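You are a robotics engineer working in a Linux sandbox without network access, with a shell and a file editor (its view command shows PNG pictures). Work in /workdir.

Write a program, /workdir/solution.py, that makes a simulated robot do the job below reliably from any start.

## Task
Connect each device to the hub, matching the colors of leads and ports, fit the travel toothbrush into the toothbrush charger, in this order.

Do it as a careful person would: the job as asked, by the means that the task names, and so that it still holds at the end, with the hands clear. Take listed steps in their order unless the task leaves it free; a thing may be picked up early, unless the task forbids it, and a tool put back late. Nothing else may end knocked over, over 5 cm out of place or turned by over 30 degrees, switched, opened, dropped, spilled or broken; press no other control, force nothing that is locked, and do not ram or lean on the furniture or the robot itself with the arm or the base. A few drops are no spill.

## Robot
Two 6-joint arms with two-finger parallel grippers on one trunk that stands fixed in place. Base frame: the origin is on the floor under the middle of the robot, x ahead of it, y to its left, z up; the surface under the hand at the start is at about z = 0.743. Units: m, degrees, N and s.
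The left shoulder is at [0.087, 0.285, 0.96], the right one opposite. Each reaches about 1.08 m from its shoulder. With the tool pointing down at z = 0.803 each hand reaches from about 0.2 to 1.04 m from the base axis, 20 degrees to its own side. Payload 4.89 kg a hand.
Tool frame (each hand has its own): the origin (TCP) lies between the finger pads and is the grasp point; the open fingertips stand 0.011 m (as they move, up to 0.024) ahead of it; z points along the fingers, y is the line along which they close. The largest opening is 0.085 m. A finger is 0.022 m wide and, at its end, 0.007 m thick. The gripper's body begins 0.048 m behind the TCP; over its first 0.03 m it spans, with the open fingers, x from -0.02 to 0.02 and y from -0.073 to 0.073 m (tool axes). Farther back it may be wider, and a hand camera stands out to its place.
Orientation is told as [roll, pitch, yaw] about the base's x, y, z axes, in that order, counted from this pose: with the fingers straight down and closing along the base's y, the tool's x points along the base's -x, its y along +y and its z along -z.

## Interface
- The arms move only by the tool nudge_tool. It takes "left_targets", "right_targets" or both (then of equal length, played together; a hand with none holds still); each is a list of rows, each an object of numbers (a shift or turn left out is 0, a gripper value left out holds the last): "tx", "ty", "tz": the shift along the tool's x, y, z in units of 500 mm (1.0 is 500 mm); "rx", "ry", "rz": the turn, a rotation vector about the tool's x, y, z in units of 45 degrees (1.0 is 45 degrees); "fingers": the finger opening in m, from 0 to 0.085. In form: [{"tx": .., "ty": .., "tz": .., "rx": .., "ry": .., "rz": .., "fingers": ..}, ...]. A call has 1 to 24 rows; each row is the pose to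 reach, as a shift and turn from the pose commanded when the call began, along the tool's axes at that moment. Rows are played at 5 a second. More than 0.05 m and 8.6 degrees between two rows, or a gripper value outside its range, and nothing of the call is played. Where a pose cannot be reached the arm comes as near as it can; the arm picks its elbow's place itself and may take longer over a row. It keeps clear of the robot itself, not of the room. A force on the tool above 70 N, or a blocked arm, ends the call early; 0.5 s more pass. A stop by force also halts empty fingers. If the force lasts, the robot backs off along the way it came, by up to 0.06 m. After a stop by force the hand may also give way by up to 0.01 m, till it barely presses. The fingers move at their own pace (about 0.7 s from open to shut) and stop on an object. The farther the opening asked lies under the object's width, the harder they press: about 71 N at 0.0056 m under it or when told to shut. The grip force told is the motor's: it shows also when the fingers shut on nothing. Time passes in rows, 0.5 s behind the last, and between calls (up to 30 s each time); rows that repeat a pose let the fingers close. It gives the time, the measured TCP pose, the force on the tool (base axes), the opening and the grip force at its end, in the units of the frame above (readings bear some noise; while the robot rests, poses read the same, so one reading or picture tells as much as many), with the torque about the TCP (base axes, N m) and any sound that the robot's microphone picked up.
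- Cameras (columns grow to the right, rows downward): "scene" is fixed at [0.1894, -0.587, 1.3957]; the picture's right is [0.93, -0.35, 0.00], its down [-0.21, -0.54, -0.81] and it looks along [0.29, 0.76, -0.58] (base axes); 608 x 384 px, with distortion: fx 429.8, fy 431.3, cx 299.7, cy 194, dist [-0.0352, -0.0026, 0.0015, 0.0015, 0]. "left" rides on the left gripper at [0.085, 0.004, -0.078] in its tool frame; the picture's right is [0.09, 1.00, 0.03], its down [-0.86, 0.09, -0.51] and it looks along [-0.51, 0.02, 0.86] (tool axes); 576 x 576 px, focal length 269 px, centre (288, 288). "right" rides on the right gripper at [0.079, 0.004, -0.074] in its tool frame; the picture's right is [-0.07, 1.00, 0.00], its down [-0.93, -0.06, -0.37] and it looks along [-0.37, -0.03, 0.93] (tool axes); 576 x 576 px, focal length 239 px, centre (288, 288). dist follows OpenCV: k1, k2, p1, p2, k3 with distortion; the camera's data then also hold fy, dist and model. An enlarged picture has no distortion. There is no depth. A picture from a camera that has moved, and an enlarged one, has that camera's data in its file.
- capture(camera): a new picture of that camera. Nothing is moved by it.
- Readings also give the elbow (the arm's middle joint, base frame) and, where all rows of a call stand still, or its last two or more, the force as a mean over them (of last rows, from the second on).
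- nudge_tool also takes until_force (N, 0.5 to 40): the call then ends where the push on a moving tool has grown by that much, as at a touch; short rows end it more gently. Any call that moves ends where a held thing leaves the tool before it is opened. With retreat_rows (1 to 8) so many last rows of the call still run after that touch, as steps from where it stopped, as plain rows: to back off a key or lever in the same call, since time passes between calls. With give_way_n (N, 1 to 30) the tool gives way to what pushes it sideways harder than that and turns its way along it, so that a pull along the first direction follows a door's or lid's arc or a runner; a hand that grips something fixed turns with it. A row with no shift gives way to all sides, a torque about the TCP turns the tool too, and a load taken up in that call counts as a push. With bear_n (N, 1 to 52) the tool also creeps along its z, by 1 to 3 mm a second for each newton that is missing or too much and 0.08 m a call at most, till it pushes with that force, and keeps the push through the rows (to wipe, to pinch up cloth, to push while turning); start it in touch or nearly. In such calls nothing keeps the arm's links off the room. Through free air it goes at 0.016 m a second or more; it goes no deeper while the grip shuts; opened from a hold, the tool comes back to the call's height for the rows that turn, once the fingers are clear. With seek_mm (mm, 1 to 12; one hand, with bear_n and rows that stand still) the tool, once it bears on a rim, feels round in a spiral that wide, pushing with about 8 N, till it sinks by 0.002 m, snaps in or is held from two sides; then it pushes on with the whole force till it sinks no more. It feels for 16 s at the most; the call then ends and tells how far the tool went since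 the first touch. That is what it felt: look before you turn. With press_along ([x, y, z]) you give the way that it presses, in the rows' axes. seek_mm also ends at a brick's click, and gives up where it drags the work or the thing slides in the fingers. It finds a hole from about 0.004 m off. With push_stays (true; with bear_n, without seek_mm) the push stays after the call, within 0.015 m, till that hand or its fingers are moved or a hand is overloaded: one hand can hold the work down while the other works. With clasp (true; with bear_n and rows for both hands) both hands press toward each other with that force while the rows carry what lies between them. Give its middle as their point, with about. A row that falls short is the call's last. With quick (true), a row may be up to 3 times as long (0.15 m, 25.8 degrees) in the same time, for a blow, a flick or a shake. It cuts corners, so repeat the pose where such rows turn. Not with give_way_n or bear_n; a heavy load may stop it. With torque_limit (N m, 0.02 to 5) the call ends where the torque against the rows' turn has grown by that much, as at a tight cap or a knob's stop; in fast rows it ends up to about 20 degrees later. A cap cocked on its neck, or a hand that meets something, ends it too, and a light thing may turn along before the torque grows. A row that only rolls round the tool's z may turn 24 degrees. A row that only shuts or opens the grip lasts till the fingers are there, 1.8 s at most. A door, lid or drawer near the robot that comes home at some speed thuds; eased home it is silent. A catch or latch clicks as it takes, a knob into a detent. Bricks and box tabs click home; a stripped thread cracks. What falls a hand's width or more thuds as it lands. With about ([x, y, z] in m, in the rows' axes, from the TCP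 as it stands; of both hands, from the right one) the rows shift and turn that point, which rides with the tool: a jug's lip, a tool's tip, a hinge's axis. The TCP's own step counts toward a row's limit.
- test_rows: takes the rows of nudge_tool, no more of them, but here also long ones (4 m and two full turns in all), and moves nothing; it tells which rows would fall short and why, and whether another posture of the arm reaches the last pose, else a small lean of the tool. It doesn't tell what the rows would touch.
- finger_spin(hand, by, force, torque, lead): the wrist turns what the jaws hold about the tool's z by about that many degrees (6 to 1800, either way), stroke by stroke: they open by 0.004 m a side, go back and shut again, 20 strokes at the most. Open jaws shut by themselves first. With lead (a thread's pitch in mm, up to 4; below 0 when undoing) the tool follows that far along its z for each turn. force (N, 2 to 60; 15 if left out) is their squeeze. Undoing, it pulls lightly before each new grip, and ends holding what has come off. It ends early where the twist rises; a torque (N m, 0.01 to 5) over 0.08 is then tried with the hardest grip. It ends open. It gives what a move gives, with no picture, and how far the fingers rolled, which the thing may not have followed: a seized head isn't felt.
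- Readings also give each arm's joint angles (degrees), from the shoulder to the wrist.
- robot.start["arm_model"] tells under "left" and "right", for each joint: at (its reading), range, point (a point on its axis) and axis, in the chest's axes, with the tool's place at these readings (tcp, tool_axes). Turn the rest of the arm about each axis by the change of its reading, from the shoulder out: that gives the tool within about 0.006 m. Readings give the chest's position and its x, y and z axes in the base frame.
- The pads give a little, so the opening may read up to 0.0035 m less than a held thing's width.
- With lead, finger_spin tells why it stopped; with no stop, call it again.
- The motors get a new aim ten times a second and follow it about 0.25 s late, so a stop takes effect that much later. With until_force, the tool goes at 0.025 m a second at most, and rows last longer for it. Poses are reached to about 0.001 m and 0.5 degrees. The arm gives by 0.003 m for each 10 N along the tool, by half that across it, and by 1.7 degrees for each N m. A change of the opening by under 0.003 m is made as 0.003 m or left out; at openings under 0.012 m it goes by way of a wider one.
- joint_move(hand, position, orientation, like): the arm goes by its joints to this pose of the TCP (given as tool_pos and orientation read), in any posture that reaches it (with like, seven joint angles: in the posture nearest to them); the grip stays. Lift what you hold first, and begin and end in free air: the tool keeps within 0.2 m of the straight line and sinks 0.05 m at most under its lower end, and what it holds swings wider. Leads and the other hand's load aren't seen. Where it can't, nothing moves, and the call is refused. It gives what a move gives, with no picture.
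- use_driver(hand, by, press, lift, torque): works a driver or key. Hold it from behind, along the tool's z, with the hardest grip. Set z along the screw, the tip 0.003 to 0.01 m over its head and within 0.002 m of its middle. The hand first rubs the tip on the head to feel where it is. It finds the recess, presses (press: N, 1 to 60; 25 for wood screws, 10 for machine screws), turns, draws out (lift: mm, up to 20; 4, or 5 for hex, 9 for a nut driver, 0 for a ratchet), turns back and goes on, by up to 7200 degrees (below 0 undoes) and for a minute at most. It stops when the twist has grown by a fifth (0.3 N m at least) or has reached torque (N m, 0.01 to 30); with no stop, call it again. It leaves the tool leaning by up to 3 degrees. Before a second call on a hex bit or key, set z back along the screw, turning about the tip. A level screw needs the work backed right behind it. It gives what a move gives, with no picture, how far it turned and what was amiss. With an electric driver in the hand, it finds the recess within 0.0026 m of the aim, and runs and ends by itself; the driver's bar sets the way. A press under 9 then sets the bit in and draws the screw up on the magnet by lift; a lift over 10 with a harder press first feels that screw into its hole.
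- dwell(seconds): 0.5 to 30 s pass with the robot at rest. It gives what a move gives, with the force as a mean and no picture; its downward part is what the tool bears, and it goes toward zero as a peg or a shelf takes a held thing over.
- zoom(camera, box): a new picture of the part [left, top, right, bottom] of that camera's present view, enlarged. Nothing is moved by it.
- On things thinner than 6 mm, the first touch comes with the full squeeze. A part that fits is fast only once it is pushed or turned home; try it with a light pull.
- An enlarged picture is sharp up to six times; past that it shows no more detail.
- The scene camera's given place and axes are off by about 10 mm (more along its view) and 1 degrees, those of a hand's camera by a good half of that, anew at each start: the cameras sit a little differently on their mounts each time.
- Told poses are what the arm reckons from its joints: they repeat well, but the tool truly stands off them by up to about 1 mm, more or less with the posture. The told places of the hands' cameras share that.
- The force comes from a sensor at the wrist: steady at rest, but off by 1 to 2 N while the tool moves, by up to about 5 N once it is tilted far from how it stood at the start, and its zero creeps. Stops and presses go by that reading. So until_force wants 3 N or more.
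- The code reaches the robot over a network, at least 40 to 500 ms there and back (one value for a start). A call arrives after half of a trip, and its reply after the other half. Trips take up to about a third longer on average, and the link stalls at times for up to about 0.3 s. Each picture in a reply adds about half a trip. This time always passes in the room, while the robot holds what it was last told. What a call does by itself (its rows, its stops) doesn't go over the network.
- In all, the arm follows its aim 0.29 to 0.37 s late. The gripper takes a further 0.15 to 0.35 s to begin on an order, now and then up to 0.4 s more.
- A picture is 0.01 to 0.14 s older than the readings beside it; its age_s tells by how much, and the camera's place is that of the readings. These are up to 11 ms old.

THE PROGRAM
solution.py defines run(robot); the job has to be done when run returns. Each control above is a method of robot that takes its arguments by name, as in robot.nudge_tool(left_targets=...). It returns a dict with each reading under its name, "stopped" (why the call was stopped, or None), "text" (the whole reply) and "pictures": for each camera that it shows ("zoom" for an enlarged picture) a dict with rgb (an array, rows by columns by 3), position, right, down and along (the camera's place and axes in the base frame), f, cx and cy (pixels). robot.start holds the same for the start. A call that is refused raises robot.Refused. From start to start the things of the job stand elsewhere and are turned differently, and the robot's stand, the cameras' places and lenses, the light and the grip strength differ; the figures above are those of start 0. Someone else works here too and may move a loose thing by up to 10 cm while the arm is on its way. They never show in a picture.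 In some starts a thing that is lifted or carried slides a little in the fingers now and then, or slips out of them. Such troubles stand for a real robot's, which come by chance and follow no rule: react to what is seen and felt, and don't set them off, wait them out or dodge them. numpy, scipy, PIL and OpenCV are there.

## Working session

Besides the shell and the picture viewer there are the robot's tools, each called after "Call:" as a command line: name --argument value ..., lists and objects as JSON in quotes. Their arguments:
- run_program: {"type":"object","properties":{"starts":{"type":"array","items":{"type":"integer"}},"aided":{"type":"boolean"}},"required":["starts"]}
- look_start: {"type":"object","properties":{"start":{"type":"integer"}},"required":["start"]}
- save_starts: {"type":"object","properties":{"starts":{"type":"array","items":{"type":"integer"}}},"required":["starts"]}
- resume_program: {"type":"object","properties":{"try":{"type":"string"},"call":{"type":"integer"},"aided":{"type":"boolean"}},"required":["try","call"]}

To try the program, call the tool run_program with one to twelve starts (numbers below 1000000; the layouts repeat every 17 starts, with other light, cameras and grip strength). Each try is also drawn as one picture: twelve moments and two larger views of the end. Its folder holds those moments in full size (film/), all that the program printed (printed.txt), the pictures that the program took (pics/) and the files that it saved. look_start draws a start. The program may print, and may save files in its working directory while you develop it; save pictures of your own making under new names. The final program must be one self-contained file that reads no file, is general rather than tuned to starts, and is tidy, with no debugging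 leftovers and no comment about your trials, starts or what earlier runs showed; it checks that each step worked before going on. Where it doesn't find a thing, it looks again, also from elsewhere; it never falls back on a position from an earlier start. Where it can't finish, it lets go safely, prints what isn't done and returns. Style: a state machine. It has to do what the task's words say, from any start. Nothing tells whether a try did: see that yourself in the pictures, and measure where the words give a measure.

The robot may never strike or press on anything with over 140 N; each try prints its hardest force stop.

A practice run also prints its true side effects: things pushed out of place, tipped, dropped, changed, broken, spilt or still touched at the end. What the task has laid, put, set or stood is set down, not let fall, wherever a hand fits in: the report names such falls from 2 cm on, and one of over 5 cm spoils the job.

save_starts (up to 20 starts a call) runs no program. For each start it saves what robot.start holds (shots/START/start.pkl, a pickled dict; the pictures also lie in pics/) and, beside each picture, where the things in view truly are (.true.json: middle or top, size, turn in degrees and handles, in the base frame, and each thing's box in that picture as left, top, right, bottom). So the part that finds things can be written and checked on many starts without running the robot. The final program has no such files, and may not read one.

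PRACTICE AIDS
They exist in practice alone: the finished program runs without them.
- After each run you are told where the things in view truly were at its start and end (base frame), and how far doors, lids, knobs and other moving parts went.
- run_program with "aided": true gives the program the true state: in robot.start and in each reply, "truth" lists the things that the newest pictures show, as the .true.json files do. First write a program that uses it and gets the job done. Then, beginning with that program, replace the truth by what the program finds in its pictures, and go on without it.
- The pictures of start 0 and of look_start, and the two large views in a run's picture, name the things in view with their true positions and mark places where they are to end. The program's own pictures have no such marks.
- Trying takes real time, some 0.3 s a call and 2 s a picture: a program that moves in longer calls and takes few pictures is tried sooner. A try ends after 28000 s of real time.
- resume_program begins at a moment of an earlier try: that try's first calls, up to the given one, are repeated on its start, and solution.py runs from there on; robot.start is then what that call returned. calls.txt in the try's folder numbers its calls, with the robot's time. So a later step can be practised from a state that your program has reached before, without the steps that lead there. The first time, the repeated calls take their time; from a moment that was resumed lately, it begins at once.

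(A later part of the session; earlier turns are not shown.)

```bash
cd /workdir && cat src/7_plan.py src/8_handle.py
```

```text
# ------------------------------------------------------------------------ planning the order

CORD_LINKS = 20
CORD_STIFFNESS = 0.15
STRAIN_RELIEF = 30.0
LIFTED_LINKS = 3
PLUG_DRAG = 6.0
CARRY_HEIGHT = 0.052
# A lead that is held at both ends may stand up in an arch.
HEIGHT_OVER_ARCHES = 0.095
CARRY_DEPTH = -0.075
STANDOFF = 0.015
TANGLE_RISK = 1.0


def carry_route(scene, start, goal, rise=0.0, back=0.0, aside=0.0):
    """Poses that lift a plug, draw it away from the row, carry it along and set it at a goal."""
    ahead, left = scene.row[:3, :2].T
    arched = any(partner_of(key) in scene.seated for key in scene.seated)
    height = scene.table + (HEIGHT_OVER_ARCHES if arched else CARRY_HEIGHT) + rise
    legs = []
    for end in (shifted(start, aside * left), goal):
        depth = to_local(scene.row, place(end))[0]
        raised = frame((*place(end)[:2], height), angles(end)[0])
        legs.append([raised, shifted(raised, ahead * (min(CARRY_DEPTH - depth, 0) - back))])
    lifted = at_height(legs[0][0], scene.table + CARRY_HEIGHT)
    return np.array([start, lifted, *legs[0], *legs[1][::-1], goal])


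def lead_chain(scene, colour):
    """A lead as a chain of planar points, from its flat plug to its round one."""
    first, last = (place(scene.plugs[colour, kind].pose) for kind in KINDS)
    return planar([first, *resample(scene.cords[colour], CORD_LINKS - 1), last])


def drag_chain(chain, route, anchored):
    """Where a springy chain comes to lie on the table once its first link has followed a route."""
    links = np.abs(np.diff(chain))
    headings = np.unwrap(np.angle(np.diff(chain)))
    bending = np.diff(np.eye(len(links)), axis=0)
    bending[[0, -1]] *= np.sqrt(STRAIN_RELIEF)
    bending = CORD_STIFFNESS * bending.T @ bending
    friction = np.clip((np.arange(len(links)) - LIFTED_LINKS) / 3, 0.02, 1)
    friction[-2:] = 1e3 if anchored else PLUG_DRAG
    corners = np.array([(*place(pose)[:2], np.radians(angles(pose)[0])) for pose in route])
    metric = np.array([1, 1, 0.05])
    steps = 2 + int(length(np.diff(corners * metric, axis=0)).sum() / 0.008)
    first_heading = headings[0] - corners[0, 2]
    for x, y, yaw in resample(corners * metric, steps) / metric:
        headings[0] = first_heading + yaw
        for _ in range(6):
            spans = links * np.exp(1j * headings)
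            slips = x + 1j * y + np.cumsum(spans) - chain[1:]
            slope = np.tri(len(links)) * 1j * spans
            weighted = slope.conj().T * friction / (np.abs(slips) + 2e-4)
            gradient = (weighted @ slips).real + bending @ headings
            curvature = (weighted @ slope).real + bending
            headings[1:] -= np.clip(np.linalg.solve(curvature[1:, 1:], gradient[1:]), -0.3, 0.3)
        chain = x + 1j * y + np.r_[0, np.cumsum(links * np.exp(1j * headings))]
    return chain


class Planner:
    """Orders the loose plugs so that few get buried under cords and few cords get tangled.

    A history pairs each lead's colour with the kinds of its plugs that have been moved so far.
    """

    def __init__(self, scene):
        self.scene = scene
        self.chain_after = functools.cache(self.chain_after)
        self.route = functools.cache(self.route)
        self.risk = functools.cache(self.risk)
        self.outlook = functools.cache(self.outlook)

    def route(self, key, moved):
        """The way that a plug will take, once these plugs of its lead have been moved."""
        chain = self.chain_after(key[0], moved)
        middle, tail = chain[:2] if key[1] == FLAT else chain[:-3:-1]
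        start = frame((middle.real, middle.imag, self.scene.table), np.angle(middle - tail, True))
        return carry_route(self.scene, start, self.scene.seated_plug(key).pose)

    def chain_after(self, colour, moved):
        """The foreseen run of a lead after these of its plugs went in, in this order."""
        if not moved:
            return lead_chain(self.scene, colour)
        key, chain = (colour, moved[-1]), self.chain_after(colour, moved[:-1])
        way = 1 if key[1] == FLAT else -1
        anchored = len(moved) > 1 or partner_of(key) in self.scene.seated
        return drag_chain(chain[::way], self.route(key, moved[:-1]), anchored)[::way]

    def risk(self, key, history):
        """How awkward a plug will be to pick up."""
        dragged = dict(history)[key[0]]
        pose = self.route(key, dragged)[0]
        depth = to_local(self.scene.row, place(pose))[0]
        risk = 0.6 * expit((abs(wrap(angles(pose)[0] - self.scene.facing)) - 115) / 15)
        if dragged:
            risk += expit((depth + 0.03) / 0.012) + 3 * expit((TABLE_FRONT + 0.03 - depth) / 0.012)
        for colour, moved in history:
            chain = self.chain_after(colour, moved)
            if colour == key[0]:
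                chain = chain[4:] if key[1] == FLAT else chain[:-4]
            line = resample(np.c_[chain.real, chain.imag], 80)
            gap = length(line - place(pose)[:2]).min()
            if moved or dragged:
                risk += expit((0.025 - gap) / 0.012)
            else:
                risk += 0.4 * expit((0.024 - gap) / 0.004)
        return risk

    def move(self, key, history, overlaps):
        """How many tangles a plug's move makes, and the history and the overlaps after it.

        A cord gets wound round one that lies on it when its plug is carried back over that one.
        """
        own, moved = key[0], dict(history)
        path = planar(place(self.route(key, moved[own])))[::1 if key[1] == ROUND else -1]
        moved[own] += key[1:]
        tangles, later = 0, {overlap for overlap in overlaps if own not in overlap}
        for other in moved.keys() - {own}:
            chain = self.chain_after(other, moved[other])
            tangles += any((own, other, -sense) in overlaps for sense in crossings(path, chain)[1])
            for sense in crossings(self.chain_after(own, moved[own]), chain)[1]:
                beneath = own, other, sense
                later.add(beneath if beneath in overlaps else (other, own, -sense))
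        return tangles, tuple(moved.items()), frozenset(later)

    def outlook(self, history, overlaps):
        """The plugs that could go next, each with the least summed risk from there on."""
        risks = {}
        for (colour, moved), kind in itertools.product(history, KINDS):
            key = colour, kind
            if key in self.scene.loose and kind not in moved:
                tangles, *later = self.move(key, history, overlaps)
                risks[key] = (self.risk(key, history) + TANGLE_RISK * tangles
                              + min(self.outlook(*later).values(), default=0.0))
        return risks

    def ranking(self):
        """The loose plugs in sight with their risks; those of untraced leads come last."""
        history = tuple((colour, ()) for colour in self.scene.cords)
        risks = self.outlook(history, self.scene.overlaps)
        last = max(risks.values(), default=0.0) + 1
        return {key: risks.get(key, last) for key in self.scene.loose if key in self.scene.plugs}


def brush_margin(scene, points):
    """How far a toothbrush at these points would stand outside the room that the leads need."""
    points = np.reshape(points, (-1, 3))[:, :2]
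    margins = [np.ones(len(points))]
    for key in scene.loose:
        ends = np.array([place(plug.pose) for plug in (scene.seated_plug(key), scene.plugs.get(key))
                         if plug])
        margins.append(cKDTree(ends[:, :2]).query(points)[0] - 0.1)
        swept = np.vstack([ends, scene.cords.get(key[0], ends)])[:, :2]
        hull = cv2.convexHull(swept.astype(np.float32))
        margins.append([-cv2.pointPolygonTest(hull, tuple(point), True) - 0.04 for point in points])
    return np.min(margins, 0)

# ---------------------------------------------------------------------------- choosing grips

# Ways to take a thing, each with what speaks against it.
PLUG_GRIPS = {
    "lean": {25: 0, 15: 1, 35: 1.5, 5: 2, -5: 3, 45: 4, -20: 5},
    "place along it": {0: 0, -0.003: 0.5, 0.002: 1, -0.006: 2.5, 0.01: 3, -0.014: 3, -0.03: 4,
                       -0.065: 14, -0.11: 16},
    "fingertips over its underside": {0.0015: 0, 0.0045: 2},
    "play at each side": {0.006: 0, 0.003: 1},
    "turn of the hand": {0: 0, 180: 2},
    "run-up that pushes cords aside": {0: 0, -0.018: 1.5, -0.034: 2, 0.02: 2, 0.036: 2.5},
}
BRUSH_GRIPS = {
    "lean": {52: 0, 42: 1, 62: 1, 75: 2.3, 90: 3, 110: 3, 128: 3},
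    "place along it": {0: 0, 0.014: 0.8, -0.025: 0.8, -0.055: 1.5, 0.056: 2},
    "fingertips past its axis": {0.013: 0, 0.009: 0.4, 0.0055: 0.8, 0.002: 2},
    "play at each side": {0.014: 0, 0.005: 1},
    "turn of the hand": {0: 0, 180: 0},
}
CORD_WIDTH = 0.004
DETOUR_COST = 6


@dataclass
class Grip:
    """How a hand takes a body; a direct grip also serves to put the body where it belongs.

    relation is the hand's pose in the body's frame. The open hand comes down off that pose by
    run_up, and leaves by the same way.
    """
    hand: Hand
    body: Body
    relation: np.ndarray
    width: float
    opening: float
    direct: bool
    cost: float
    run_up: np.ndarray = 0.0

    @property
    def pose(self):
        return self.body.pose @ self.relation

    @property
    def fits(self):
        return -0.004 < self.hand.opening - self.width < 0.002

    @property
    def held(self):
        return replace(self.body, pose=self.hand.pose @ inverse(self.relation))

    def likeness(self, other):
        """From 0 for a grip by the other hand to 1 for the very same grip."""
        apart = length(place(self.relation) - place(other.relation))
        apart += 0.3 * np.abs(self.run_up - other.run_up).max()
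        return (self.hand is other.hand) * (0.3 + 0.7 * np.exp(-(apart / 0.005) ** 2))


def combinations(ways):
    """Rows of one choice for each of the ways, with their summed cost last."""
    rows = np.array(list(itertools.product(*(choices.items() for choices in ways.values()))))
    return np.c_[rows[..., 0], rows[..., 1].sum(1)]


def crowding(depths):
    """A measure of how much clutter lies at these depths inside a space, or just outside it."""
    return np.sqrt(np.clip((depths + 0.0015) / 0.003, 0, 1).sum())


def finger_crowding(pose, opening, clutter):
    """How much clutter the fingers would meet as they come down and close."""
    x, y, z = to_local(pose, clutter).T
    above_tips = z + finger_reach(0)
    outside = opening / 2 + np.where(above_tips < 0.006, 0.007, 0.014)
    return crowding(np.min([PAD_HALF_WIDTH - np.abs(x), outside - np.abs(y), above_tips], 0))


def plug_crowding(pose, width, clutter):
    """How much clutter a plug would catch as it is lifted."""
    x, y, z = to_local(pose, clutter).T
    ends = [PLUG_LENGTH / 2 + PLUG_NOSE - x, PLUG_LENGTH / 2 + x]
    return crowding(np.min([*ends, width / 2 - np.abs(y), z], 0))


def along_lead(scene, key, plug, offsets):
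    """The points of a lead that lie so far ahead of the middle of one of its plugs."""
    cord = scene.cords.get(key[0], np.zeros((0, 3)))[::1 if key[1] == FLAT else -1]
    line = np.vstack([plug.point(np.outer((0.02, -0.035), X)), cord[3:] + Z * scene.table])
    return walk(line, 0.02 * plug.scale - offsets)


def plug_grips(pilot, hand, key, plug, clutter):
    """The grips on a plug, or on the cord behind it, that are in reach and clear."""
    scene = pilot.scene
    lean, along, lift, play, turn, run_up, costs = combinations(PLUG_GRIPS).T
    yaw, tilt, roll = angles(plug.pose)
    on_edge = key[1] == FLAT and 45 < abs(roll) < 135
    width, height = np.roll([PLUG_WIDTH[key[1]], PLUG_HEIGHT], on_edge) * plug.scale
    body = replace(plug, pose=frame(place(plug.pose), yaw, tilt, 90 * on_edge))
    behind, tips, ahead = (along_lead(scene, key, body, along + x) for x in (-0.004, 0, 0.004))
    yaws = bearing(ahead - behind)
    lean = lean + np.clip(tilt, -20, 0)
    underside = np.maximum(tips[:, 2] - height / 2, scene.table)
    tips[:, 2] = underside + lift + PAD_HALF_WIDTH * np.abs(np.sin(np.radians(lean)))
    poses = frame(tips, yaws + turn, lean) @ frame(Z * finger_reach(0))
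    run_ups = run_up[:, None] * direction(yaws)
    landings, relations = shifted(poses, run_ups), inverse(body.pose) @ poses
    at_port = scene.seated_plug(key).pose @ relations
    direct = (pilot.clearance(hand, at_port, width) > 0.001) & (along > -0.01) & (not on_edge)
    useful = direct & (run_up == 0) if scene.in_port(key, plug) else True
    widths = np.where(along > -PLUG_TAIL, width, CORD_WIDTH)
    level, grips = frame(place(body.pose), yaw), []
    for side_play in np.unique(play[useful]):
        opening, group = width + 2 * side_play, np.flatnonzero(useful & (play == side_play))
        gaps = [pilot.clearance(hand, ends[group], opening) for ends in (poses, landings)]
        for i in group[np.min(gaps, 0) > 0.0015]:
            cost = (costs[i] + DETOUR_COST * (not direct[i])
                    + 1.4 * finger_crowding(landings[i], opening, clutter)
                    + 0.25 * finger_crowding(poses[i], opening, clutter)
                    + 0.5 * plug_crowding(shifted(level, run_ups[i]), width, clutter))
            grips.append(Grip(hand, body, relations[i], widths[i], opening, direct[i], cost,
                              run_ups[i]))
    return grips


def brush_relation(lean=52, along=0.0, depth=0.013, turn=0):
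    """A hand's pose on the toothbrush, with its fingertips so far past the toothbrush's axis."""
    return frame(Z * along, lean=lean) @ frame(Z * (finger_reach(0) - depth), turn)


def can_stand(relation):
    """Whether the hand stays off the table when the toothbrush that it holds stands on it."""
    return relation[2, 0] > 0 and relation[2, 2] > 0.2 and relation[2, 3] > -0.01


def cup_poses(pilot, hand, relation):
    """Poses of the toothbrush in its cup that a hand can bring it to, the best first."""
    scene, yaws = pilot.scene, np.arange(-75, 76, 15)
    poses = frame(scene.cup(CUP_FLOOR) + Z * BAND_HEIGHT * scene.brush.scale, scene.facing + yaws)
    gaps = np.min([pilot.clearance(hand, shifted(poses, Z * lift) @ relation, 0.06, scene.room())
                   for lift in (0, 0.05)], 0)
    return [poses[i] for i in np.argsort(np.abs(yaws) - 3e3 * np.minimum(gaps, 0.025))
            if gaps[i] > 0.004]


def brush_grips(pilot, hand):
    """The grips on the toothbrush that are in reach and clear; the best slant toward its foot."""
    scene, brush = pilot.scene, pilot.scene.brush
    boxes, cords = scene.room() + scene.plug_solids(scene.plugs), scene.cord_points()
    table = [Box(scene.row, (-2, -2, -1), (2, 2, 0))]
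    if upright(brush):
        spins, middle = np.arange(-135, 136, 15), frame(place(brush.pose), scene.facing)
    else:
        axis, spins = brush.pose[:3, 2], np.arange(-45, 46, 15)
        middle = frame(place(brush.pose), bearing(axis), -tilt_of(brush.pose))
    spun, grips = middle @ frame(yaw=spins), []
    for lean, along, depth, play, turn, dislike in combinations(BRUSH_GRIPS):
        on_handle = along < BRUSH_HANDLE - BAND_HEIGHT
        width = 2 * (BRUSH_RADIUS if on_handle else NECK_RADIUS) * brush.scale
        relation, opening = brush_relation(lean, along * brush.scale, depth, turn), width + 2 * play
        poses = spun @ relation
        free = np.min([pilot.clearance(hand, poses, span, table) for span in (width, opening)], 0)
        if free.max() < 0.0025:
            continue
        gaps = pilot.clearance(hand, poses, opening, boxes)
        direct = on_handle and can_stand(relation) and bool(cup_poses(pilot, hand, relation))
        for i in np.flatnonzero((free > 0.0025) & (gaps > 0.002)):
            cost = (dislike + 2.2 * abs(spins[i]) / spins[-1] + DETOUR_COST * (not direct)
                    + 300 * max(0.015 - gaps[i], 0) + 2 * finger_crowding(poses[i], opening, cords))
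            body = replace(brush, pose=spun[i])
            grips.append(Grip(hand, body, relation, width, opening, direct, cost))
    return grips


def best_grip(pilot, grips, failed, approach):
    """The best grip that has a clear way down to it, and that way; failed ones are shunned."""
    def cost(grip):
        return grip.cost + 4 * sum(grip.likeness(other) for other in failed)

    blocked = []
    for grip in sorted(grips, key=cost):
        if len(blocked) < 40 and all(grip.likeness(other) < 0.9 or grip.opening < other.opening
                                     or grip.body is not other.body for other in blocked):
            route, gap = pilot.way_up(grip.hand, shifted(grip.pose, grip.run_up), grip.opening,
                                      approach)
            if gap > 0.001:
                DEBUG('grip', grip.hand.side, grip.relation, 'open', grip.opening, 'run', np.sum(grip.run_up * grip.body.pose[:3, 0]), 'direct', grip.direct, 'cost', grip.cost, 'gap', gap)
                return grip, route[::-1]
            blocked.append(grip)
    raise Setback("there is no room for a grip")


# --------------------------------------------------------------------------------- handling

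TUG_LIMIT = 5.0
TOUCH_FORCE = 8.0
PULLING_FORCE = 40.0
PLUG_FORCES = (20.0, 26.0, 34.0, 43.0, 52.0, 52.0)
BRUSH_FORCES = [(8.0, 14.0), (20.0, 30.0)]
YIELD_PER_NEWTON = 0.00017
# Yaw, lean and roll for each row of a rocking press.
ROCKING = 1.5 * np.repeat([(1, 0, 1), (0, 1, 0), (-1, 0, -1), (0, -1, 0), (0, 0, 0)], 2, axis=0)
# A flat plug that stood on its edge tips onto its face when let go at this roll.
TIPPING_ROLL = 38
PLUG_DETOURS = {
    "higher": (0, 0.05, 0.17),
    "farther from the row": (0, 0.04, -0.035, 0.1),
    "to the left at first": (0, 0.015, -0.015, 0.03, -0.03, 0.06, -0.06),
}
BRUSH_LIFT = 0.05
BRUSH_LANE = -0.06


def take(pilot, grip, route):
    """Come down to a body and take it, if it is still there on arrival."""
    hand = grip.hand
    pilot.fly(hand, route[0], grip.opening)
    hand.go(route[1:-1], SLOW, until_force=TOUCH_FORCE)
    view = hand.zoom(place(grip.body.pose), 0.04)
    seen = fit(grip.body, [view], (0.002, 0.002, 0.001, 5, 2, 2, 0.005), screens=hand.pads())
    DEBUG('hover', inverse(grip.body.pose) @ seen.pose, seen.support)
    if seen.support < 0.3 or length(place(seen.pose) - place(grip.body.pose)) > 0.004:
        raise Setback("the thing has been moved")
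    for pose in (route[-1], grip.pose)[not np.any(grip.run_up):]:
        hand.move([pose], 2 * CREEP, until_force=TUG_LIMIT)
        if length(place(hand.pose) - place(pose)) > 0.003:
            raise Setback("the fingers met something on their way")
    if not (hand.squeeze() and grip.fits):
        DEBUG('closed', hand.opening, 'for', grip.width, 'force', hand.force, inverse(grip.pose) @ hand.pose)
        hand.grip(grip.opening)
        raise Setback("the fingers did not close on the thing alone")
    centred = place(inverse(grip.pose) @ hand.pose) * (1, 0, 1)
    return replace(grip, relation=grip.relation @ frame(centred))


def carry(grip, poses, step=SLOW, limit=TUG_LIMIT):
    """Move a held body through poses; stops where it snags or slips away."""
    arrived = grip.hand.move([pose @ grip.relation for pose in poses], step, until_force=limit)
    if not (arrived and grip.fits or grip.hand.squeeze()):
        raise Setback("the thing slipped out of the fingers")
    if not arrived or length(place(grip.held.pose) - place(poses[-1])) > 0.008:
        raise Setback("the thing was held up on its way")


def carry_by_clearest(pilot, grip, routes, boxes, load=(), limit=TUG_LIMIT):
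    """Carry a body by that one of its routes which keeps best off the obstacles."""
    routes = [[pose @ grip.relation for pose in route] for route in routes]
    route, gap = pilot.clearest(grip.hand, routes, grip.hand.opening, boxes, load)
    DEBUG('carry route', [i for i, r in enumerate(routes) if r is route], 'gap', gap)
    at_start = pilot.clearance(grip.hand, route[0], grip.hand.opening, boxes, load)[0]
    if gap < np.clip(at_start - 0.002, -0.06, -0.001):
        raise Setback("there is no clear way to carry the thing")
    carry(grip, [pose @ inverse(grip.relation) for pose in route[1:]], limit=limit)


def carry_plug(pilot, grip, key, goal, limit):
    """Carry a plug to a pose, in front of the row if there is room, and without tugging."""
    scene, first_steps = pilot.scene, [grip.held.pose]
    if length(place(grip.held.pose) - place(grip.body.pose)) < 0.003:
        first_steps.append(shifted(grip.held.pose, grip.run_up + 0.003 * Z))
    routes = [np.array([*first_steps, *carry_route(scene, first_steps[-1], goal, *detour)[1:]])
              for detour in itertools.product(*PLUG_DETOURS.values())]
    if partner_of(key) in scene.seated:
        anchor = place(scene.seated_plug(partner_of(key)).pose)
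        spans = length(place(np.array(routes)) - anchor).max(1)
        routes = itertools.compress(routes, spans < max(CORD_LENGTHS[0], spans.min() + 0.06))
    carry_by_clearest(pilot, grip, routes, scene.obstacles(), limit=limit)


def brush_routes(scene, start, end):
    """Ways for the toothbrush between two poses, the low and the plain ones first."""
    ahead, left = scene.row[:3, :2].T
    yaws = [bearing(pose[:3, 1]) - 90 for pose in (start, end)]
    leans = [-tilt_of(pose) for pose in (start, end)]
    lowest = max(end[2, 3], start[2, 3] + BRUSH_LIFT)

    def in_front(pose):
        return shifted(pose, ahead * min(BRUSH_LANE - to_local(scene.row, place(pose))[0], 0))

    for height in (lowest, lowest + 0.05, scene.table + 0.3):
        raised, above = at_height(start, height), at_height(end, height)
        tilted = frame(place(raised), yaws[0], leans[1])
        asides = [shifted(tilted, step * left) for step in (0, -0.07, 0.07)]
        ways = [[]] + [[aside, in_front(aside), in_front(above)] for aside in asides]
        for spot in np.linspace(place(raised), place(above), 3):
            ways += [[frame(spot + depth * ahead, yaw, lean)] for depth, yaw, lean
                     in itertools.product((0, 0.1), yaws, np.unique(np.round(leans, -1)))]
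        yield from ([start, raised, *way, above, end] for way in ways)


def carry_brush(pilot, grip, goal):
    """Carry the toothbrush to over a pose, with room under its foot for it to slide."""
    routes = brush_routes(pilot.scene, grip.held.pose, shifted(goal, Z * BRUSH_LIFT))
    ends = np.outer(np.array([0, BRUSH_LENGTH - 0.01]) - BAND_HEIGHT, Z) * grip.body.scale
    load = balls(*to_local(grip.relation, ends), 12, BRUSH_RADIUS)
    carry_by_clearest(pilot, grip, routes, pilot.scene.room(), load)


def regauge(grip, spread, slides):
    """The grip as the hand's camera now sees it, for the body may have slid in the fingers."""
    hand, expected = grip.hand, grip.held
    view = hand.zoom(place(expected.pose), 0.04 + max(slides) / 2)
    seen = best_supported([
        fit(replace(expected, pose=shifted(expected.pose, -Z * slide)), [view], spread,
            (0.008, 0.005, 0.003, 0.0015, 0.001), hand.pads()) for slide in slides])
    DEBUG('regauge', inverse(expected.pose) @ seen.pose, seen.support)
    return replace(grip, relation=inverse(seen.pose) @ hand.pose) if seen.support > 0.3 else grip


def regauge_plug(grip):
    return regauge(grip, (0.001, 0.0002, 0.0015, 3, 1.5, 0.4, 0.003), [0, 0.004])


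def regauge_brush(grip):
    return regauge(grip, (0.001, 0.0003, 0.005, 0.3, 2, LEVEL, 0.003), [0, 0.016, 0.032, 0.048])


def cord_across_port(hand, home):
    """Whether the hand has brought another lead's cord in front of the port of this plug."""
    face = lattice(PLUG_LENGTH / 2, np.linspace(-0.006, 0.006, 13), np.linspace(-0.004, 0.01, 15))
    view = hand.zoom(place(home.pose), 0.04)
    DEBUG('across', [view.sample(view.mask[colour], home.point(face)).mean() for colour in COLOURS if colour != home.shape.colour])
    return any(view.sample(view.mask[colour], home.point(face)).mean() > 0.1
               for colour in COLOURS if colour != home.shape.colour)


def push_home(grip, home, tip, forces, most_at_mouth, seek=False):
    """Push a held body, tip first, into its seat; True once it has snapped in or is that deep.

    Between the presses the hand yields sideways, and it rocks a body that does not go on.
    If asked to seek, it first feels around for the mouth.
    """
    hand, goal, way = grip.hand, home @ grip.relation, unit(home[:3, :3] @ tip)
    pivot = inverse(grip.relation) @ frame(tip)
    still, rocking = [np.eye(4)] * 7, pivot @ frame(0 * Z, *ROCKING.T) @ inverse(pivot)

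    def press(force, shift, motions, **options):
        axes = hand.pose[:3, :3]
        hand.play(frame(shift @ axes) @ motions, bear_n=force,
                  press_along=(way @ axes * TOOL_AXES).tolist(), **options)
        DEBUG('   pushed', to_local(home, place(grip.held.pose)) * 1e3, hand.force)

    def short_by():
        return (place(goal) - place(hand.pose)) @ way

    unloaded, yielded, snapped = hand.force, np.zeros(3), False
    hand.move([shifted(goal, 0.003 * way)], 0.0013, until_force=TOUCH_FORCE)
    if seek and short_by() > 0.006:
        press(forces[0], 0 * Z, still, seek_mm=5)
    for force in forces:
        snapped, load = hand.heard("snap", "click"), hand.force - unloaded
        shift = YIELD_PER_NEWTON * (load - way * (load @ way))
        yielded += shift
        press(force, shift, rocking if force > forces[0] and short_by() > 0.003 else still)
        if snapped or force >= most_at_mouth and short_by() > 0.006:
            break
    press(1.0, -yielded, still)
    return snapped or short_by() < 0.0025


def set_down(grip, lowest):
    """Lower a held body until it rests, to a height of its middle at the most."""
    below = at_height(grip.held.pose, lowest)
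    grip.hand.move([below @ grip.relation], CREEP / 2, until_force=3.5)


def let_go(pilot, grip, retreat):
    hand = grip.hand
    hand.grip(grip.opening)
    route, _ = pilot.way_up(hand, hand.pose, grip.opening, retreat)
    hand.go(route[1:], SLOW, until_force=TOUCH_FORCE)


def cheapest_spot(poses, costs, usable):
    if not np.any(usable):
        raise Setback("there is no free spot to put the thing")
    return poses[np.where(usable, costs, np.inf).argmin()]


def room_beside_leads(scene, points):
    """How far points lie from the nearest cord or plug, as seen from above."""
    taken = [scene.cord_points(), *(place(plug.pose) for plug in scene.plugs.values())]
    return cKDTree(np.vstack(taken)[:, :2]).query(points[:, :2])[0]


def free_plug_spot(pilot, grip, key):
    """A pose on a bare part of the table from which a plug can be taken to its port."""
    scene, home = pilot.scene, pilot.scene.seated_plug(key).pose
    spots = lattice(np.arange(-0.22, -0.07, 0.02), np.arange(-0.44, 0.45, 0.02), PLUG_HEIGHT / 2)
    spots = to_world(scene.row, spots.reshape(-1, 3))
    usual = frame(lean=25) @ frame(Z * finger_reach(0))
    onward = [pilot.clearance(hand, frame(spots, scene.facing) @ usual, 0.03) > 0.01
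              for hand in pilot.hands if pilot.clearance(hand, home @ usual, 0.03)[0] > 0.001]
    poses = frame(spots, scene.facing, roll=np.clip(angles(grip.body.pose)[2], 0, TIPPING_ROLL))
    reached = pilot.clearance(grip.hand, poses @ grip.relation, grip.opening) > 0.01
    partner = scene.plugs.get(partner_of(key), grip.body)
    costs = (length(spots - place(grip.body.pose)) + 0.5 * length(spots - place(home))
             + 8 * np.maximum(0.04 - room_beside_leads(scene, spots), 0)
             + 5 * np.maximum(length(spots - place(partner.pose)) - 0.3, 0))
    return cheapest_spot(poses, costs, reached & np.any(onward, 0))


def free_brush_spot(pilot, grip):
    """A pose off the leads, upright if that can be, from which the toothbrush can go on."""
    scene, poses = pilot.scene, []
    stances = [(BRUSH_RADIUS, -90, 0.1)] + [(BAND_HEIGHT, 0, 0.04)] * int(can_stand(grip.relation))
    for height, lean, room in stances:
        spots = lattice(np.arange(-0.2, 0.26, 0.03), np.arange(-0.51, 0.52, 0.03), 0)
        spots = to_world(scene.row, spots.reshape(-1, 3) + Z * height * grip.body.scale)
        free = np.min([brush_margin(scene, spots), room_beside_leads(scene, spots),
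                       gap_to(scene.fixtures(), spots) - 0.04], 0) > room
        poses += [frame(spots, scene.facing + yaw, lean)[free] for yaw in (0, -40, 40)]
    poses, usual = np.concatenate(poses), brush_relation()
    onward = [pilot.clearance(hand, poses @ usual, 0.06, scene.room()) > 0.02
              for hand in pilot.hands if cup_poses(pilot, hand, usual)]
    reached = pilot.clearance(grip.hand, poses @ grip.relation, 0.06, scene.room()) > 0.02
    costs = length(place(poses) - place(grip.held.pose)) + 0.5 * (1 - poses[:, 2, 2])
    return cheapest_spot(poses, costs, reached & np.any(onward, 0))
```

```bash
cd /workdir && cat src/9_job.py src/4_scene.py
```

```text
# ---------------------------------------------------------------------------- state machine

MOST_TRIES = 10
MOST_STEPS = 200
# How far a plug may stand out of its port after one push, and after several.
SEATED_GAPS = (0.0008, 0.0016)
BRUSH = "toothbrush"


class State(Enum):
    FIND_HUB = auto()
    CALIBRATE = auto()
    FIND_DEVICES = auto()
    FIND_BRUSH = auto()
    SURVEY = auto()
    CHOOSE = auto()
    PICK_PLUG = auto()
    PULL_PLUG = auto()
    CARRY_PLUG = auto()
    PUSH_PLUG = auto()
    LAY_PLUG = auto()
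    CHECK_PORTS = auto()
    PICK_BRUSH = auto()
    PARK_BRUSH = auto()
    SEAT_BRUSH = auto()
    RECOVER = auto()
    FINISH = auto()
    DONE = auto()


class Job:
    """Each state is a method of the same name that does a step, checks it and names the next."""

    def __init__(self, robot):
        self.troubles = (Setback, robot.Refused)
        self.scene = Scene()
        self.pilot = Pilot(robot, self.scene)
        self.setbacks = Counter()
        self.picks = Counter()
        self.pushes = Counter()
        self.previous = None
        self.key = None
        self.failed_grips = defaultdict(list)
        self.chosen = None
        self.grip = None
        DEBUG.watch(scene=self.scene, pilot=self.pilot, job=self)

    def run(self):
        state = State.FIND_HUB
        for step in itertools.count():
            worn_out = step > MOST_STEPS or self.setbacks[state] >= MOST_TRIES
            if worn_out and (self.grip is None or state is State.RECOVER):
                state = State.FINISH
            DEBUG('==', state.name, self.key if 'PLUG' in state.name else '')
            try:
                following = getattr(self, state.name.lower())()
            except self.troubles as trouble:
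                print(f"{state.name}: {trouble}")
                DEBUG('!! SETBACK', state.name, trouble)
                self.setbacks[state] += 1
                following = State.DONE if state is State.FINISH else State.RECOVER
            if following is State.DONE:
                return
            self.previous, state = state, following

    def find_hub(self):
        self.scene.hub = None
        tries = self.setbacks[State.FIND_HUB] + self.setbacks[State.CALIBRATE]
        self.scene.hub = find_hub(self.pilot, tries)
        return State.CALIBRATE

    def calibrate(self):
        first, second = self.pilot.hands
        self.scene.hub = calibrate(self.pilot, first)
        second.bias += place(self.scene.hub.pose) - place(calibrate(self.pilot, second).pose)
        DEBUG('hub', self.scene.hub, 'bias', second.bias * 1e3)
        if length(second.bias) > 0.006:
            raise Setback("the two hands disagree about the hub")
        return State.FIND_DEVICES

    def find_devices(self):
        find_devices(self.pilot, self.setbacks[State.FIND_DEVICES])
        self.scene.charger = find_charger(self.pilot, self.setbacks[State.FIND_DEVICES])
        return State.FIND_BRUSH

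    def find_brush(self):
        self.scene.brush = find_brush(self.pilot, self.setbacks[State.FIND_BRUSH])
        DEBUG('brush', DEBUG.true('travel toothbrush', self.scene.brush))
        return State.SURVEY

    def survey(self):
        scene = self.scene
        views = overhead_views(self.pilot, self.setbacks[State.CHOOSE])
        just_seen = self.previous is State.FIND_BRUSH
        if not (just_seen or still_shows(scene.brush, views, scene.fixtures())):
            return State.FIND_BRUSH
        survey_leads(scene, views)
        DEBUG.survey(scene, views)
        return State.CHOOSE

    def choose(self):
        scene = self.scene
        if not scene.loose:
            return State.CHECK_PORTS
        DEBUG('   brush margin', brush_margin(scene, place(scene.brush.pose))[0])
        stuck = any(len(self.failed_grips[key]) > 1 for key in scene.loose)
        in_the_way = brush_margin(scene, place(scene.brush.pose))[0] < (0.035 if stuck else 0)
        if (in_the_way or self.brush_is_home()) and self.picks[BRUSH] < 4:
            return State.PICK_BRUSH
        ranks = {key: risk + 0.4 * max(self.picks[key] - 1, 0)
                 for key, risk in Planner(scene).ranking().items() if self.picks[key] < MOST_TRIES}
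        DEBUG('ranks', ranks)
        if not ranks:
            raise Setback("no loose plug can be found and taken")
        self.key = min(ranks, key=ranks.get)
        return State.PICK_PLUG

    def pick_plug(self):
        scene = self.scene
        self.picks[self.key] += 1
        plug, clutter = inspect_plug(self.pilot, self.hands_for(self.key)[0], self.key)
        if plug.shape.kind != self.key[1]:
            scene.swap_ends(self.key)
            self.key = partner_of(self.key)
        DEBUG.watch(plug=plug, clutter=clutter)
        self.pick([plug_grips(self.pilot, hand, self.key, plug, clutter)
                   for hand in self.hands_for(self.key)])
        if not scene.in_port(self.key, plug):
            return State.CARRY_PLUG if self.grip.direct else State.LAY_PLUG
        return State.PULL_PLUG if self.pushes[self.key] % 3 == 2 else State.PUSH_PLUG

    def pull_plug(self):
        carry(self.grip, [self.before_port], CREEP, PULLING_FORCE)
        return State.CARRY_PLUG

    def carry_plug(self):
        """Bring the plug before its port, and lift it anew if a cord has come along."""
        for _ in range(3):
            carry_plug(self.pilot, self.grip, self.key, self.before_port, self.tug_limit)
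            if not cord_across_port(self.grip.hand, self.scene.seated_plug(self.key)):
                break
        self.grip = regauge_plug(self.grip)
        return State.PUSH_PLUG

    def push_plug(self):
        key, hand = self.key, self.grip.hand
        home, nose = self.scene.seated_plug(key).pose, X * (PLUG_LENGTH / 2 + PLUG_NOSE)
        self.pushes[key] += 1
        for attempt, most_at_mouth in enumerate(PLUG_FORCES[1::2]):
            in_line = home @ frame(X * to_local(home, place(self.grip.held.pose))[0])
            hand.move([in_line @ self.grip.relation], CREEP, until_force=PLUG_FORCES[0])
            if push_home(self.grip, home, nose, PLUG_FORCES, most_at_mouth, seek=attempt > 0):
                break
            carry(self.grip, [self.before_port], CREEP, PULLING_FORCE)
            self.grip = regauge_plug(self.grip)
        else:
            raise Setback(f"the {name_of(key)} did not go home")
        self.release()
        if not self.check_port(key, hand):
            raise Setback(f"the {name_of(key)} does not sit right in its port")
        return State.SURVEY

    def lay_plug(self):
        spot = free_plug_spot(self.pilot, self.grip, self.key)
        carry_plug(self.pilot, self.grip, self.key, shifted(spot, 0.012 * Z), self.tug_limit)
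        set_down(self.grip, self.scene.table)
        self.release()
        return State.SURVEY

    def check_ports(self):
        scene = self.scene
        for key in sorted(PLUGS, key=lambda key: -scene.seated_plug(key).pose[1, 3]):
            if not self.check_port(key, self.pilot.by_nearness(place(scene.plugs[key].pose))[0]):
                raise Setback(f"the {name_of(key)} has come out of its port")
        return State.FINISH if self.brush_is_home() else State.PICK_BRUSH

    def pick_brush(self):
        self.key = BRUSH
        self.picks[BRUSH] += 1
        hands = self.pilot.by_nearness(place(self.scene.brush.pose))
        self.pick([brush_grips(self.pilot, hand) for hand in hands])
        return State.SEAT_BRUSH if self.grip.direct and not self.scene.loose else State.PARK_BRUSH

    def park_brush(self):
        spot = free_brush_spot(self.pilot, self.grip)
        self.bring_brush_over(spot, 0.01)
        set_down(self.grip, spot[2, 3] - 0.012)
        self.release()
        return State.FIND_BRUSH

    def seat_brush(self):
        home = cup_poses(self.pilot, self.grip.hand, self.chosen.relation)[0]
        self.bring_brush_over(home, CUP_RIM - CUP_FLOOR + 0.005)
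        set_down(self.grip, home[2, 3] - 0.01)
        DEBUG('   lowered', to_local(home, place(self.grip.held.pose)) * 1e3, self.grip.hand.force)
        for forces in BRUSH_FORCES:
            if push_home(self.grip, home, -Z * BAND_HEIGHT, forces, forces[-1]):
                self.release()
                return State.FIND_BRUSH
            self.grip = regauge_brush(self.grip)
        raise Setback("the toothbrush did not go into its charger")

    def recover(self):
        """Put down what is held, in a free spot or else right where it is, and look again."""
        if self.chosen:
            self.failed_grips[self.key].append(self.chosen)
        first_trouble, self.chosen = self.chosen is not None, None
        if self.grip and self.grip.hand.squeeze():
            if first_trouble and self.grip.fits:
                return State.PARK_BRUSH if self.key == BRUSH else State.LAY_PLUG
            set_down(self.grip, self.scene.table)
        if self.grip:
            self.release()
        if self.scene.charger:
            return State.FIND_BRUSH
        return State.FIND_DEVICES if self.previous is State.FIND_DEVICES else State.FIND_HUB

    def finish(self):
        for key in self.scene.loose:
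            print(f"Not done: the {name_of(key)} is not in its port.")
        if not self.brush_is_home():
            print("Not done: the toothbrush is not in its charger.")
        if self.grip:
            set_down(self.grip, self.scene.table)
            self.release()
        for hand in self.pilot.hands:
            self.pilot.rise(hand)
        return State.DONE

    @property
    def approach(self):
        """How far the hand goes straight to and from the thing."""
        return 0.07 if self.key == BRUSH else 0.03

    @property
    def before_port(self):
        return self.scene.seated_plug(self.key).pose @ frame(-X * STANDOFF)

    @property
    def tug_limit(self):
        return TUG_LIMIT + 1.5 * min(len(self.failed_grips[self.key]) // 2, 4)

    def hands_for(self, key):
        plugs = self.scene.plugs[key], self.scene.seated_plug(key)
        return self.pilot.by_nearness(*(place(plug.pose) for plug in plugs))

    def pick(self, grips_by_hand):
        """Take the thing by the best of these grips; the first hand's are preferred."""
        grips = [replace(grip, cost=grip.cost + 2 * rank)
                 for rank, grips in enumerate(grips_by_hand) for grip in grips]
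        failed = self.failed_grips[self.key]
        self.chosen, route = best_grip(self.pilot, grips, failed, self.approach)
        self.grip = take(self.pilot, self.chosen, route)

    def bring_brush_over(self, pose, height):
        carry_brush(self.pilot, self.grip, pose)
        self.grip = regauge_brush(self.grip)
        carry(self.grip, [shifted(pose, Z * height)], CREEP)

    def check_port(self, key, hand):
        """Look whether a plug sits home in its port, and note it."""
        scene, home = self.scene, self.scene.seated_plug(key).pose
        view = self.pilot.look(hand, place(home), 0.05, line_of_sight(scene.facing, 12))
        plug = measure_seated_plug(scene, key, [view])
        DEBUG('port', key, inverse(home) @ plug.pose, plug.support, 'home', DEBUG.true(key, scene.seated_plug(key)))
        scene.seated.discard(key)
        gap = -to_local(home, place(plug.pose))[0]
        if plug.support > 0.35 and gap < SEATED_GAPS[self.pushes[key] > 1]:
            scene.seated.add(key)
        return key in scene.seated

    def brush_is_home(self):
        brush = self.scene.brush
        if brush is None:
            return False
        miss = brush.point(-Z * BAND_HEIGHT) - self.scene.cup(CUP_FLOOR)
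        DEBUG('   brush miss', miss * 1e3)
        return length(miss[:2]) < 0.008 and abs(miss[2]) < 0.003

    def release(self):
        grip, self.grip, self.chosen = self.grip, None, None
        if self.key == BRUSH:
            self.scene.brush = grip.held
        let_go(self.pilot, grip, self.approach)


def run(robot):
    Job(robot).run()
# ------------------------------------------------------------------------------------ scene

HUB_SOLIDS = [((0, -0.078, 0), (0.072, 0.078, 0.056)),
              ((0.02, -0.097, 0), (0.05, 0.097, 0.005))]
BASE_SOLIDS = [((0, -0.035, 0), (0.07, 0.035, 0.048)),
               ((0.024, -0.053, 0), (0.046, 0.053, 0.005))]
CUP_SOLIDS = [((0.014, -0.021, 0), (0.056, 0.021, CUP_RIM))]
# Room for whichever other device it is: a handle with a nozzle, a tank or a mirror.
DEVICE_SOLIDS = [((0.005, -0.012, 0), (0.03, 0.012, 0.126)),
                 ((0.002, -0.005, 0.12), (0.022, 0.005, 0.191)),
                 ((0.031, -0.031, 0), (0.07, 0.031, 0.141)),
                 ((0.034, -0.048, 0.09), (0.06, 0.048, 0.191))]
WALL_SOLIDS = [((TABLE_BACK, -2, -1), (2, 2, 2)),
               ((-2, TABLE_SIDE + 0.05, -1), (2, 2, 2))]
TRUNK = Box(np.eye(4), (-0.3, -0.3, 0), (0.13, 0.3, 1.15))


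@dataclass
class Scene:
    """What is known of the table and the things on it.

    Plugs go by colour and kind, overlaps of cords by lower colour, upper colour and sense.
    """
    hub: Body = None
    devices: dict = field(default_factory=dict)
    charger: Body = None
    brush: Body = None
    plugs: dict = field(default_factory=dict)
    cords: dict = field(default_factory=dict)
    overlaps: frozenset = frozenset()
    seated: set = field(default_factory=set)

    @staticmethod
    def footing(device):
        return device.pose @ frame(-Z * STRIPE_HEIGHT * device.scale)

    @property
    def row(self):
        return self.footing(self.hub)

    @property
    def table(self):
        return self.row[2, 3] if self.hub else TABLE_GUESS

    @property
    def facing(self):
        return angles(self.row)[0] if self.hub else 0.0

    @property
    def loose(self):
        return [key for key in PLUGS if key not in self.seated]

    def socket_owner(self, key):
        colour, kind = key
        return self.hub if kind == FLAT else self.devices[colour]

    def seated_plug(self, key):
        """A plug as it sits when it is home in its port."""
        owner = self.socket_owner(key)
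        middle = np.array([-PLUG_LENGTH / 2, owner.shape.places[key[0]], PORT_ABOVE_STRIPE])
        return Body(PlugShape(*key), owner.pose @ frame(middle * owner.scale), owner.scale)

    def in_port(self, key, plug):
        """Whether a plug has its nose in its port, home or not."""
        out, *aside = to_local(self.seated_plug(key).pose, plug.point(X * PLUG_LENGTH / 2))
        return length(aside) < 0.003 and out > PLUG_LENGTH / 2 - PLUG_NOSE

    def swap_ends(self, key):
        """Put right that a plug was taken for the one at the other end of its lead."""
        swap = {key: partner_of(key), partner_of(key): key}
        self.plugs = {swap.get(end, end): plug for end, plug in self.plugs.items()}

    def cup(self, height, device=None):
        """A point on the axis of the charger's cup."""
        return (device or self.charger).point((CUP_DEPTH_IN_DEVICE, 0, height - STRIPE_HEIGHT))

    def cord_points(self):
        """Points along all the cords, as if these lay flat on the table."""
        lines = [resample(line, 400) + Z * (self.table + 0.004) for line in self.cords.values()]
        return np.vstack([np.zeros((0, 3)), *lines])

    def fixtures(self):
        """The hub and the devices, which are screwed to the table."""
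        parts = [(self.hub, HUB_SOLIDS)] if self.hub else []
        parts += [(device, BASE_SOLIDS + (CUP_SOLIDS if device is self.charger else DEVICE_SOLIDS))
                  for device in self.devices.values()]
        return [Box(self.footing(body), low, high, body.scale)
                for body, solids in parts for low, high in solids]

    def brush_solids(self):
        if self.brush is None:
            return []
        return [Box(self.brush.pose, (-r, -r, -BAND_HEIGHT), (r, r, top - BAND_HEIGHT),
                    self.brush.scale)
                for r, top in ((BRUSH_RADIUS, BRUSH_HANDLE + 0.01), (0.009, BRUSH_LENGTH))]

    def plug_solids(self, keys):
        halves = {kind: np.array([PLUG_LENGTH, width, PLUG_HEIGHT]) / 2
                  for kind, width in PLUG_WIDTH.items()}
        return [Box(plug.pose, -halves[key[1]], halves[key[1]], plug.scale)
                for key, plug in self.plugs.items() if key in keys]

    def room(self):
        walls = [Box(self.row, low, high) for low, high in WALL_SOLIDS] if self.hub else []
        return [TRUNK] + walls + self.fixtures()

    def obstacles(self):
        return self.room() + self.brush_solids()


def gap_to(boxes, points):
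    return np.min([box.distance(points) for box in boxes], 0)


def line_of_sight(yaw, slant):
    """The direction that slants from straight down toward a bearing."""
    return direction(yaw) * np.sin(np.radians(slant)) - Z * np.cos(np.radians(slant))


class Pilot:
    """Moves one hand at a time, clear of the other and of what stands on the table."""

    def __init__(self, robot, scene):
        self.scene = scene
        self.hands = [Hand(robot, "left"), Hand(robot, "right")]

    def other(self, hand):
        return self.hands[hand is self.hands[0]]

    def by_nearness(self, *points):
        """Both hands, first the one that has the shorter reach to these points."""
        return sorted(self.hands, key=lambda hand: length(points - hand.linkage.base).max())

    def clearance(self, hand, poses, opening, boxes=None, load=()):
        """For each pose, the gap between arm and obstacles; -1 where it is out of reach."""
        poses = np.reshape(poses, (-1, 4, 4))
        reached, _, arm = hand.linkage.solve(poses)
        spheres = np.vstack([hand.spheres(opening), *load])
        centres = spheres[:, :3] @ poses[:, :3, :3].transpose(0, 2, 1) + place(poses)[:, None]
        radii = np.r_[spheres[:, 3], np.full(arm.shape[1], hand.ARM_RADIUS)]
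        centres = np.hstack([centres, arm])
        off_shoulder = (centres - self.other(hand).linkage.base) * (1, 1, 0.5)
        gaps = np.minimum(gap_to(boxes or self.scene.obstacles(), centres),
                          length(off_shoulder) - hand.SHOULDER_SWEEP)
        over_table = arm[..., 2] - self.scene.table - hand.ARM_OVER_TABLE
        return np.where(reached, np.hstack([gaps - radii, over_table]).min(1), -1)

    def clearest(self, hand, routes, opening, boxes=None, load=()):
        """The route that keeps best off the obstacles, earlier ones preferred, and its gap."""
        gaps = [self.clearance(hand, hand.path(route, 0.012), opening, boxes, load)
                for route in routes]
        crowding = [np.sum(np.maximum(0.012 - gap, 0) ** 2 + np.maximum(-gap, 0))
                    + 4e-5 * rank / len(routes) for rank, gap in enumerate(gaps)]
        best = int(np.argmin(crowding))
        return routes[best], gaps[best].min()

    def way_up(self, hand, pose, opening, first=0.03):
        """The clearest route from a pose up to the safe height, and its gap."""
        ahead, left = self.scene.row[:3, :2].T
        draws = [first * pose[:3, 2], first * Z, (first + 0.04) * pose[:3, 2]]
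        swerves = [0 * Z, -0.04 * ahead, 0.03 * left, -0.03 * left, 0.04 * ahead]
        routes = []
        for swerve, draw in itertools.product(swerves, draws):
            free = shifted(pose, draw + swerve)
            top = max(self.scene.table + SAFE_HEIGHT, free[2, 3])
            routes.append([pose, shifted(pose, draw), free, at_height(free, top)])
        return self.clearest(hand, routes, opening)

    def rise(self, hand):
        height = self.scene.table + SAFE_HEIGHT
        if hand.pose[2, 3] > height - 0.01:
            return
        if self.scene.devices:
            hand.go(self.way_up(hand, hand.pose, hand.opening)[0][1:], 2 * SLOW)
        else:
            hand.go([at_height(hand.pose, height)])

    def park(self, hand, away_from=None):
        """Wait over the hand's own side of the table, farther out if a point is to be left free."""
        spots = self.scene.row @ frame([(-0.1, side * hand.outward, SURVEY_HEIGHT)
                                        for side in (0.46, 0.55, 0.72)])
        spot = spots[0]
        for farther in spots[1:]:
            crowded = away_from is not None and (spot[1, 3] - away_from[1]) * hand.outward < 0.3
            if crowded and self.clearance(hand, farther, FULLY_OPEN)[0] > 0.02:
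                spot = farther
        beyond = away_from is not None and (hand.pose[1, 3] - spot[1, 3]) * hand.outward > 0
        parked = length(place(spots if beyond else spot) - place(hand.pose)).min() < 0.01
        if not parked:
            self.rise(hand)
            hand.move([spot], fingers=FULLY_OPEN)

    def fly(self, hand, pose, fingers=FULLY_OPEN):
        """Go to a pose at or above the safe height, with the other hand out of the way."""
        if self.scene.hub:
            self.park(self.other(hand), place(pose))
        self.rise(hand)
        hand.move([pose], fingers=fingers)

    def vantages(self, hand, target, sight, yaw, lean, roll=0.0, height=SAFE_HEIGHT):
        """Poses, turned as given, from which the camera sees a target along a line of sight."""
        poses = frame(Z * (self.scene.table + height), yaw, lean, roll)
        eyes = place(poses @ hand.mount)
        return shifted(poses, target + sight * (eyes[..., 2:] - target[2]) / sight[2] - eyes)

    def viewpoint(self, hand, target, sight, height):
        """The handiest pose from which a hand sees a target along a line of sight, if any."""
        yaws, leans, _ = lattice(np.arange(-180, 180, 15), (-12, 0, 12, 25, 35), 0).reshape(-1, 3).T
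        poses = self.vantages(hand, target, sight, self.scene.facing + yaws, leans, height=height)
        ahead, aside, _ = np.degrees(np.arcsin(np.clip(sight @ poses[:, :3, :3], -1, 1))).T
        turn = np.abs(wrap(self.scene.facing + yaws - angles(hand.pose)[0]))
        effort = turn + np.abs(yaws) + np.abs(ahead - 14) + 0.3 * leans + 20 * (leans < 0)
        usable = (ahead > -8) & (ahead < 26) & (np.abs(aside) < 27)
        usable[usable] = self.clearance(hand, poses[usable], FULLY_OPEN) > 0.01
        return poses[np.where(usable, effort, np.inf).argmin()] if usable.any() else None

    def look(self, hand, target, radius, sight, height=SAFE_HEIGHT):
        """An enlarged view of a target; if need be from the other hand, or from more above."""
        lookers = hand, self.other(hand)
        for steepenings, looker in itertools.product(((0, 0.3), (0.8, 2)), lookers):
            for steepening in steepenings:
                pose = self.viewpoint(looker, target, unit(sight - Z * steepening), height)
                if pose is not None:
                    self.fly(looker, pose)
                    return looker.zoom(target, radius)
        raise Setback(f"neither hand can get a view of {np.round(target, 2)}")
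```

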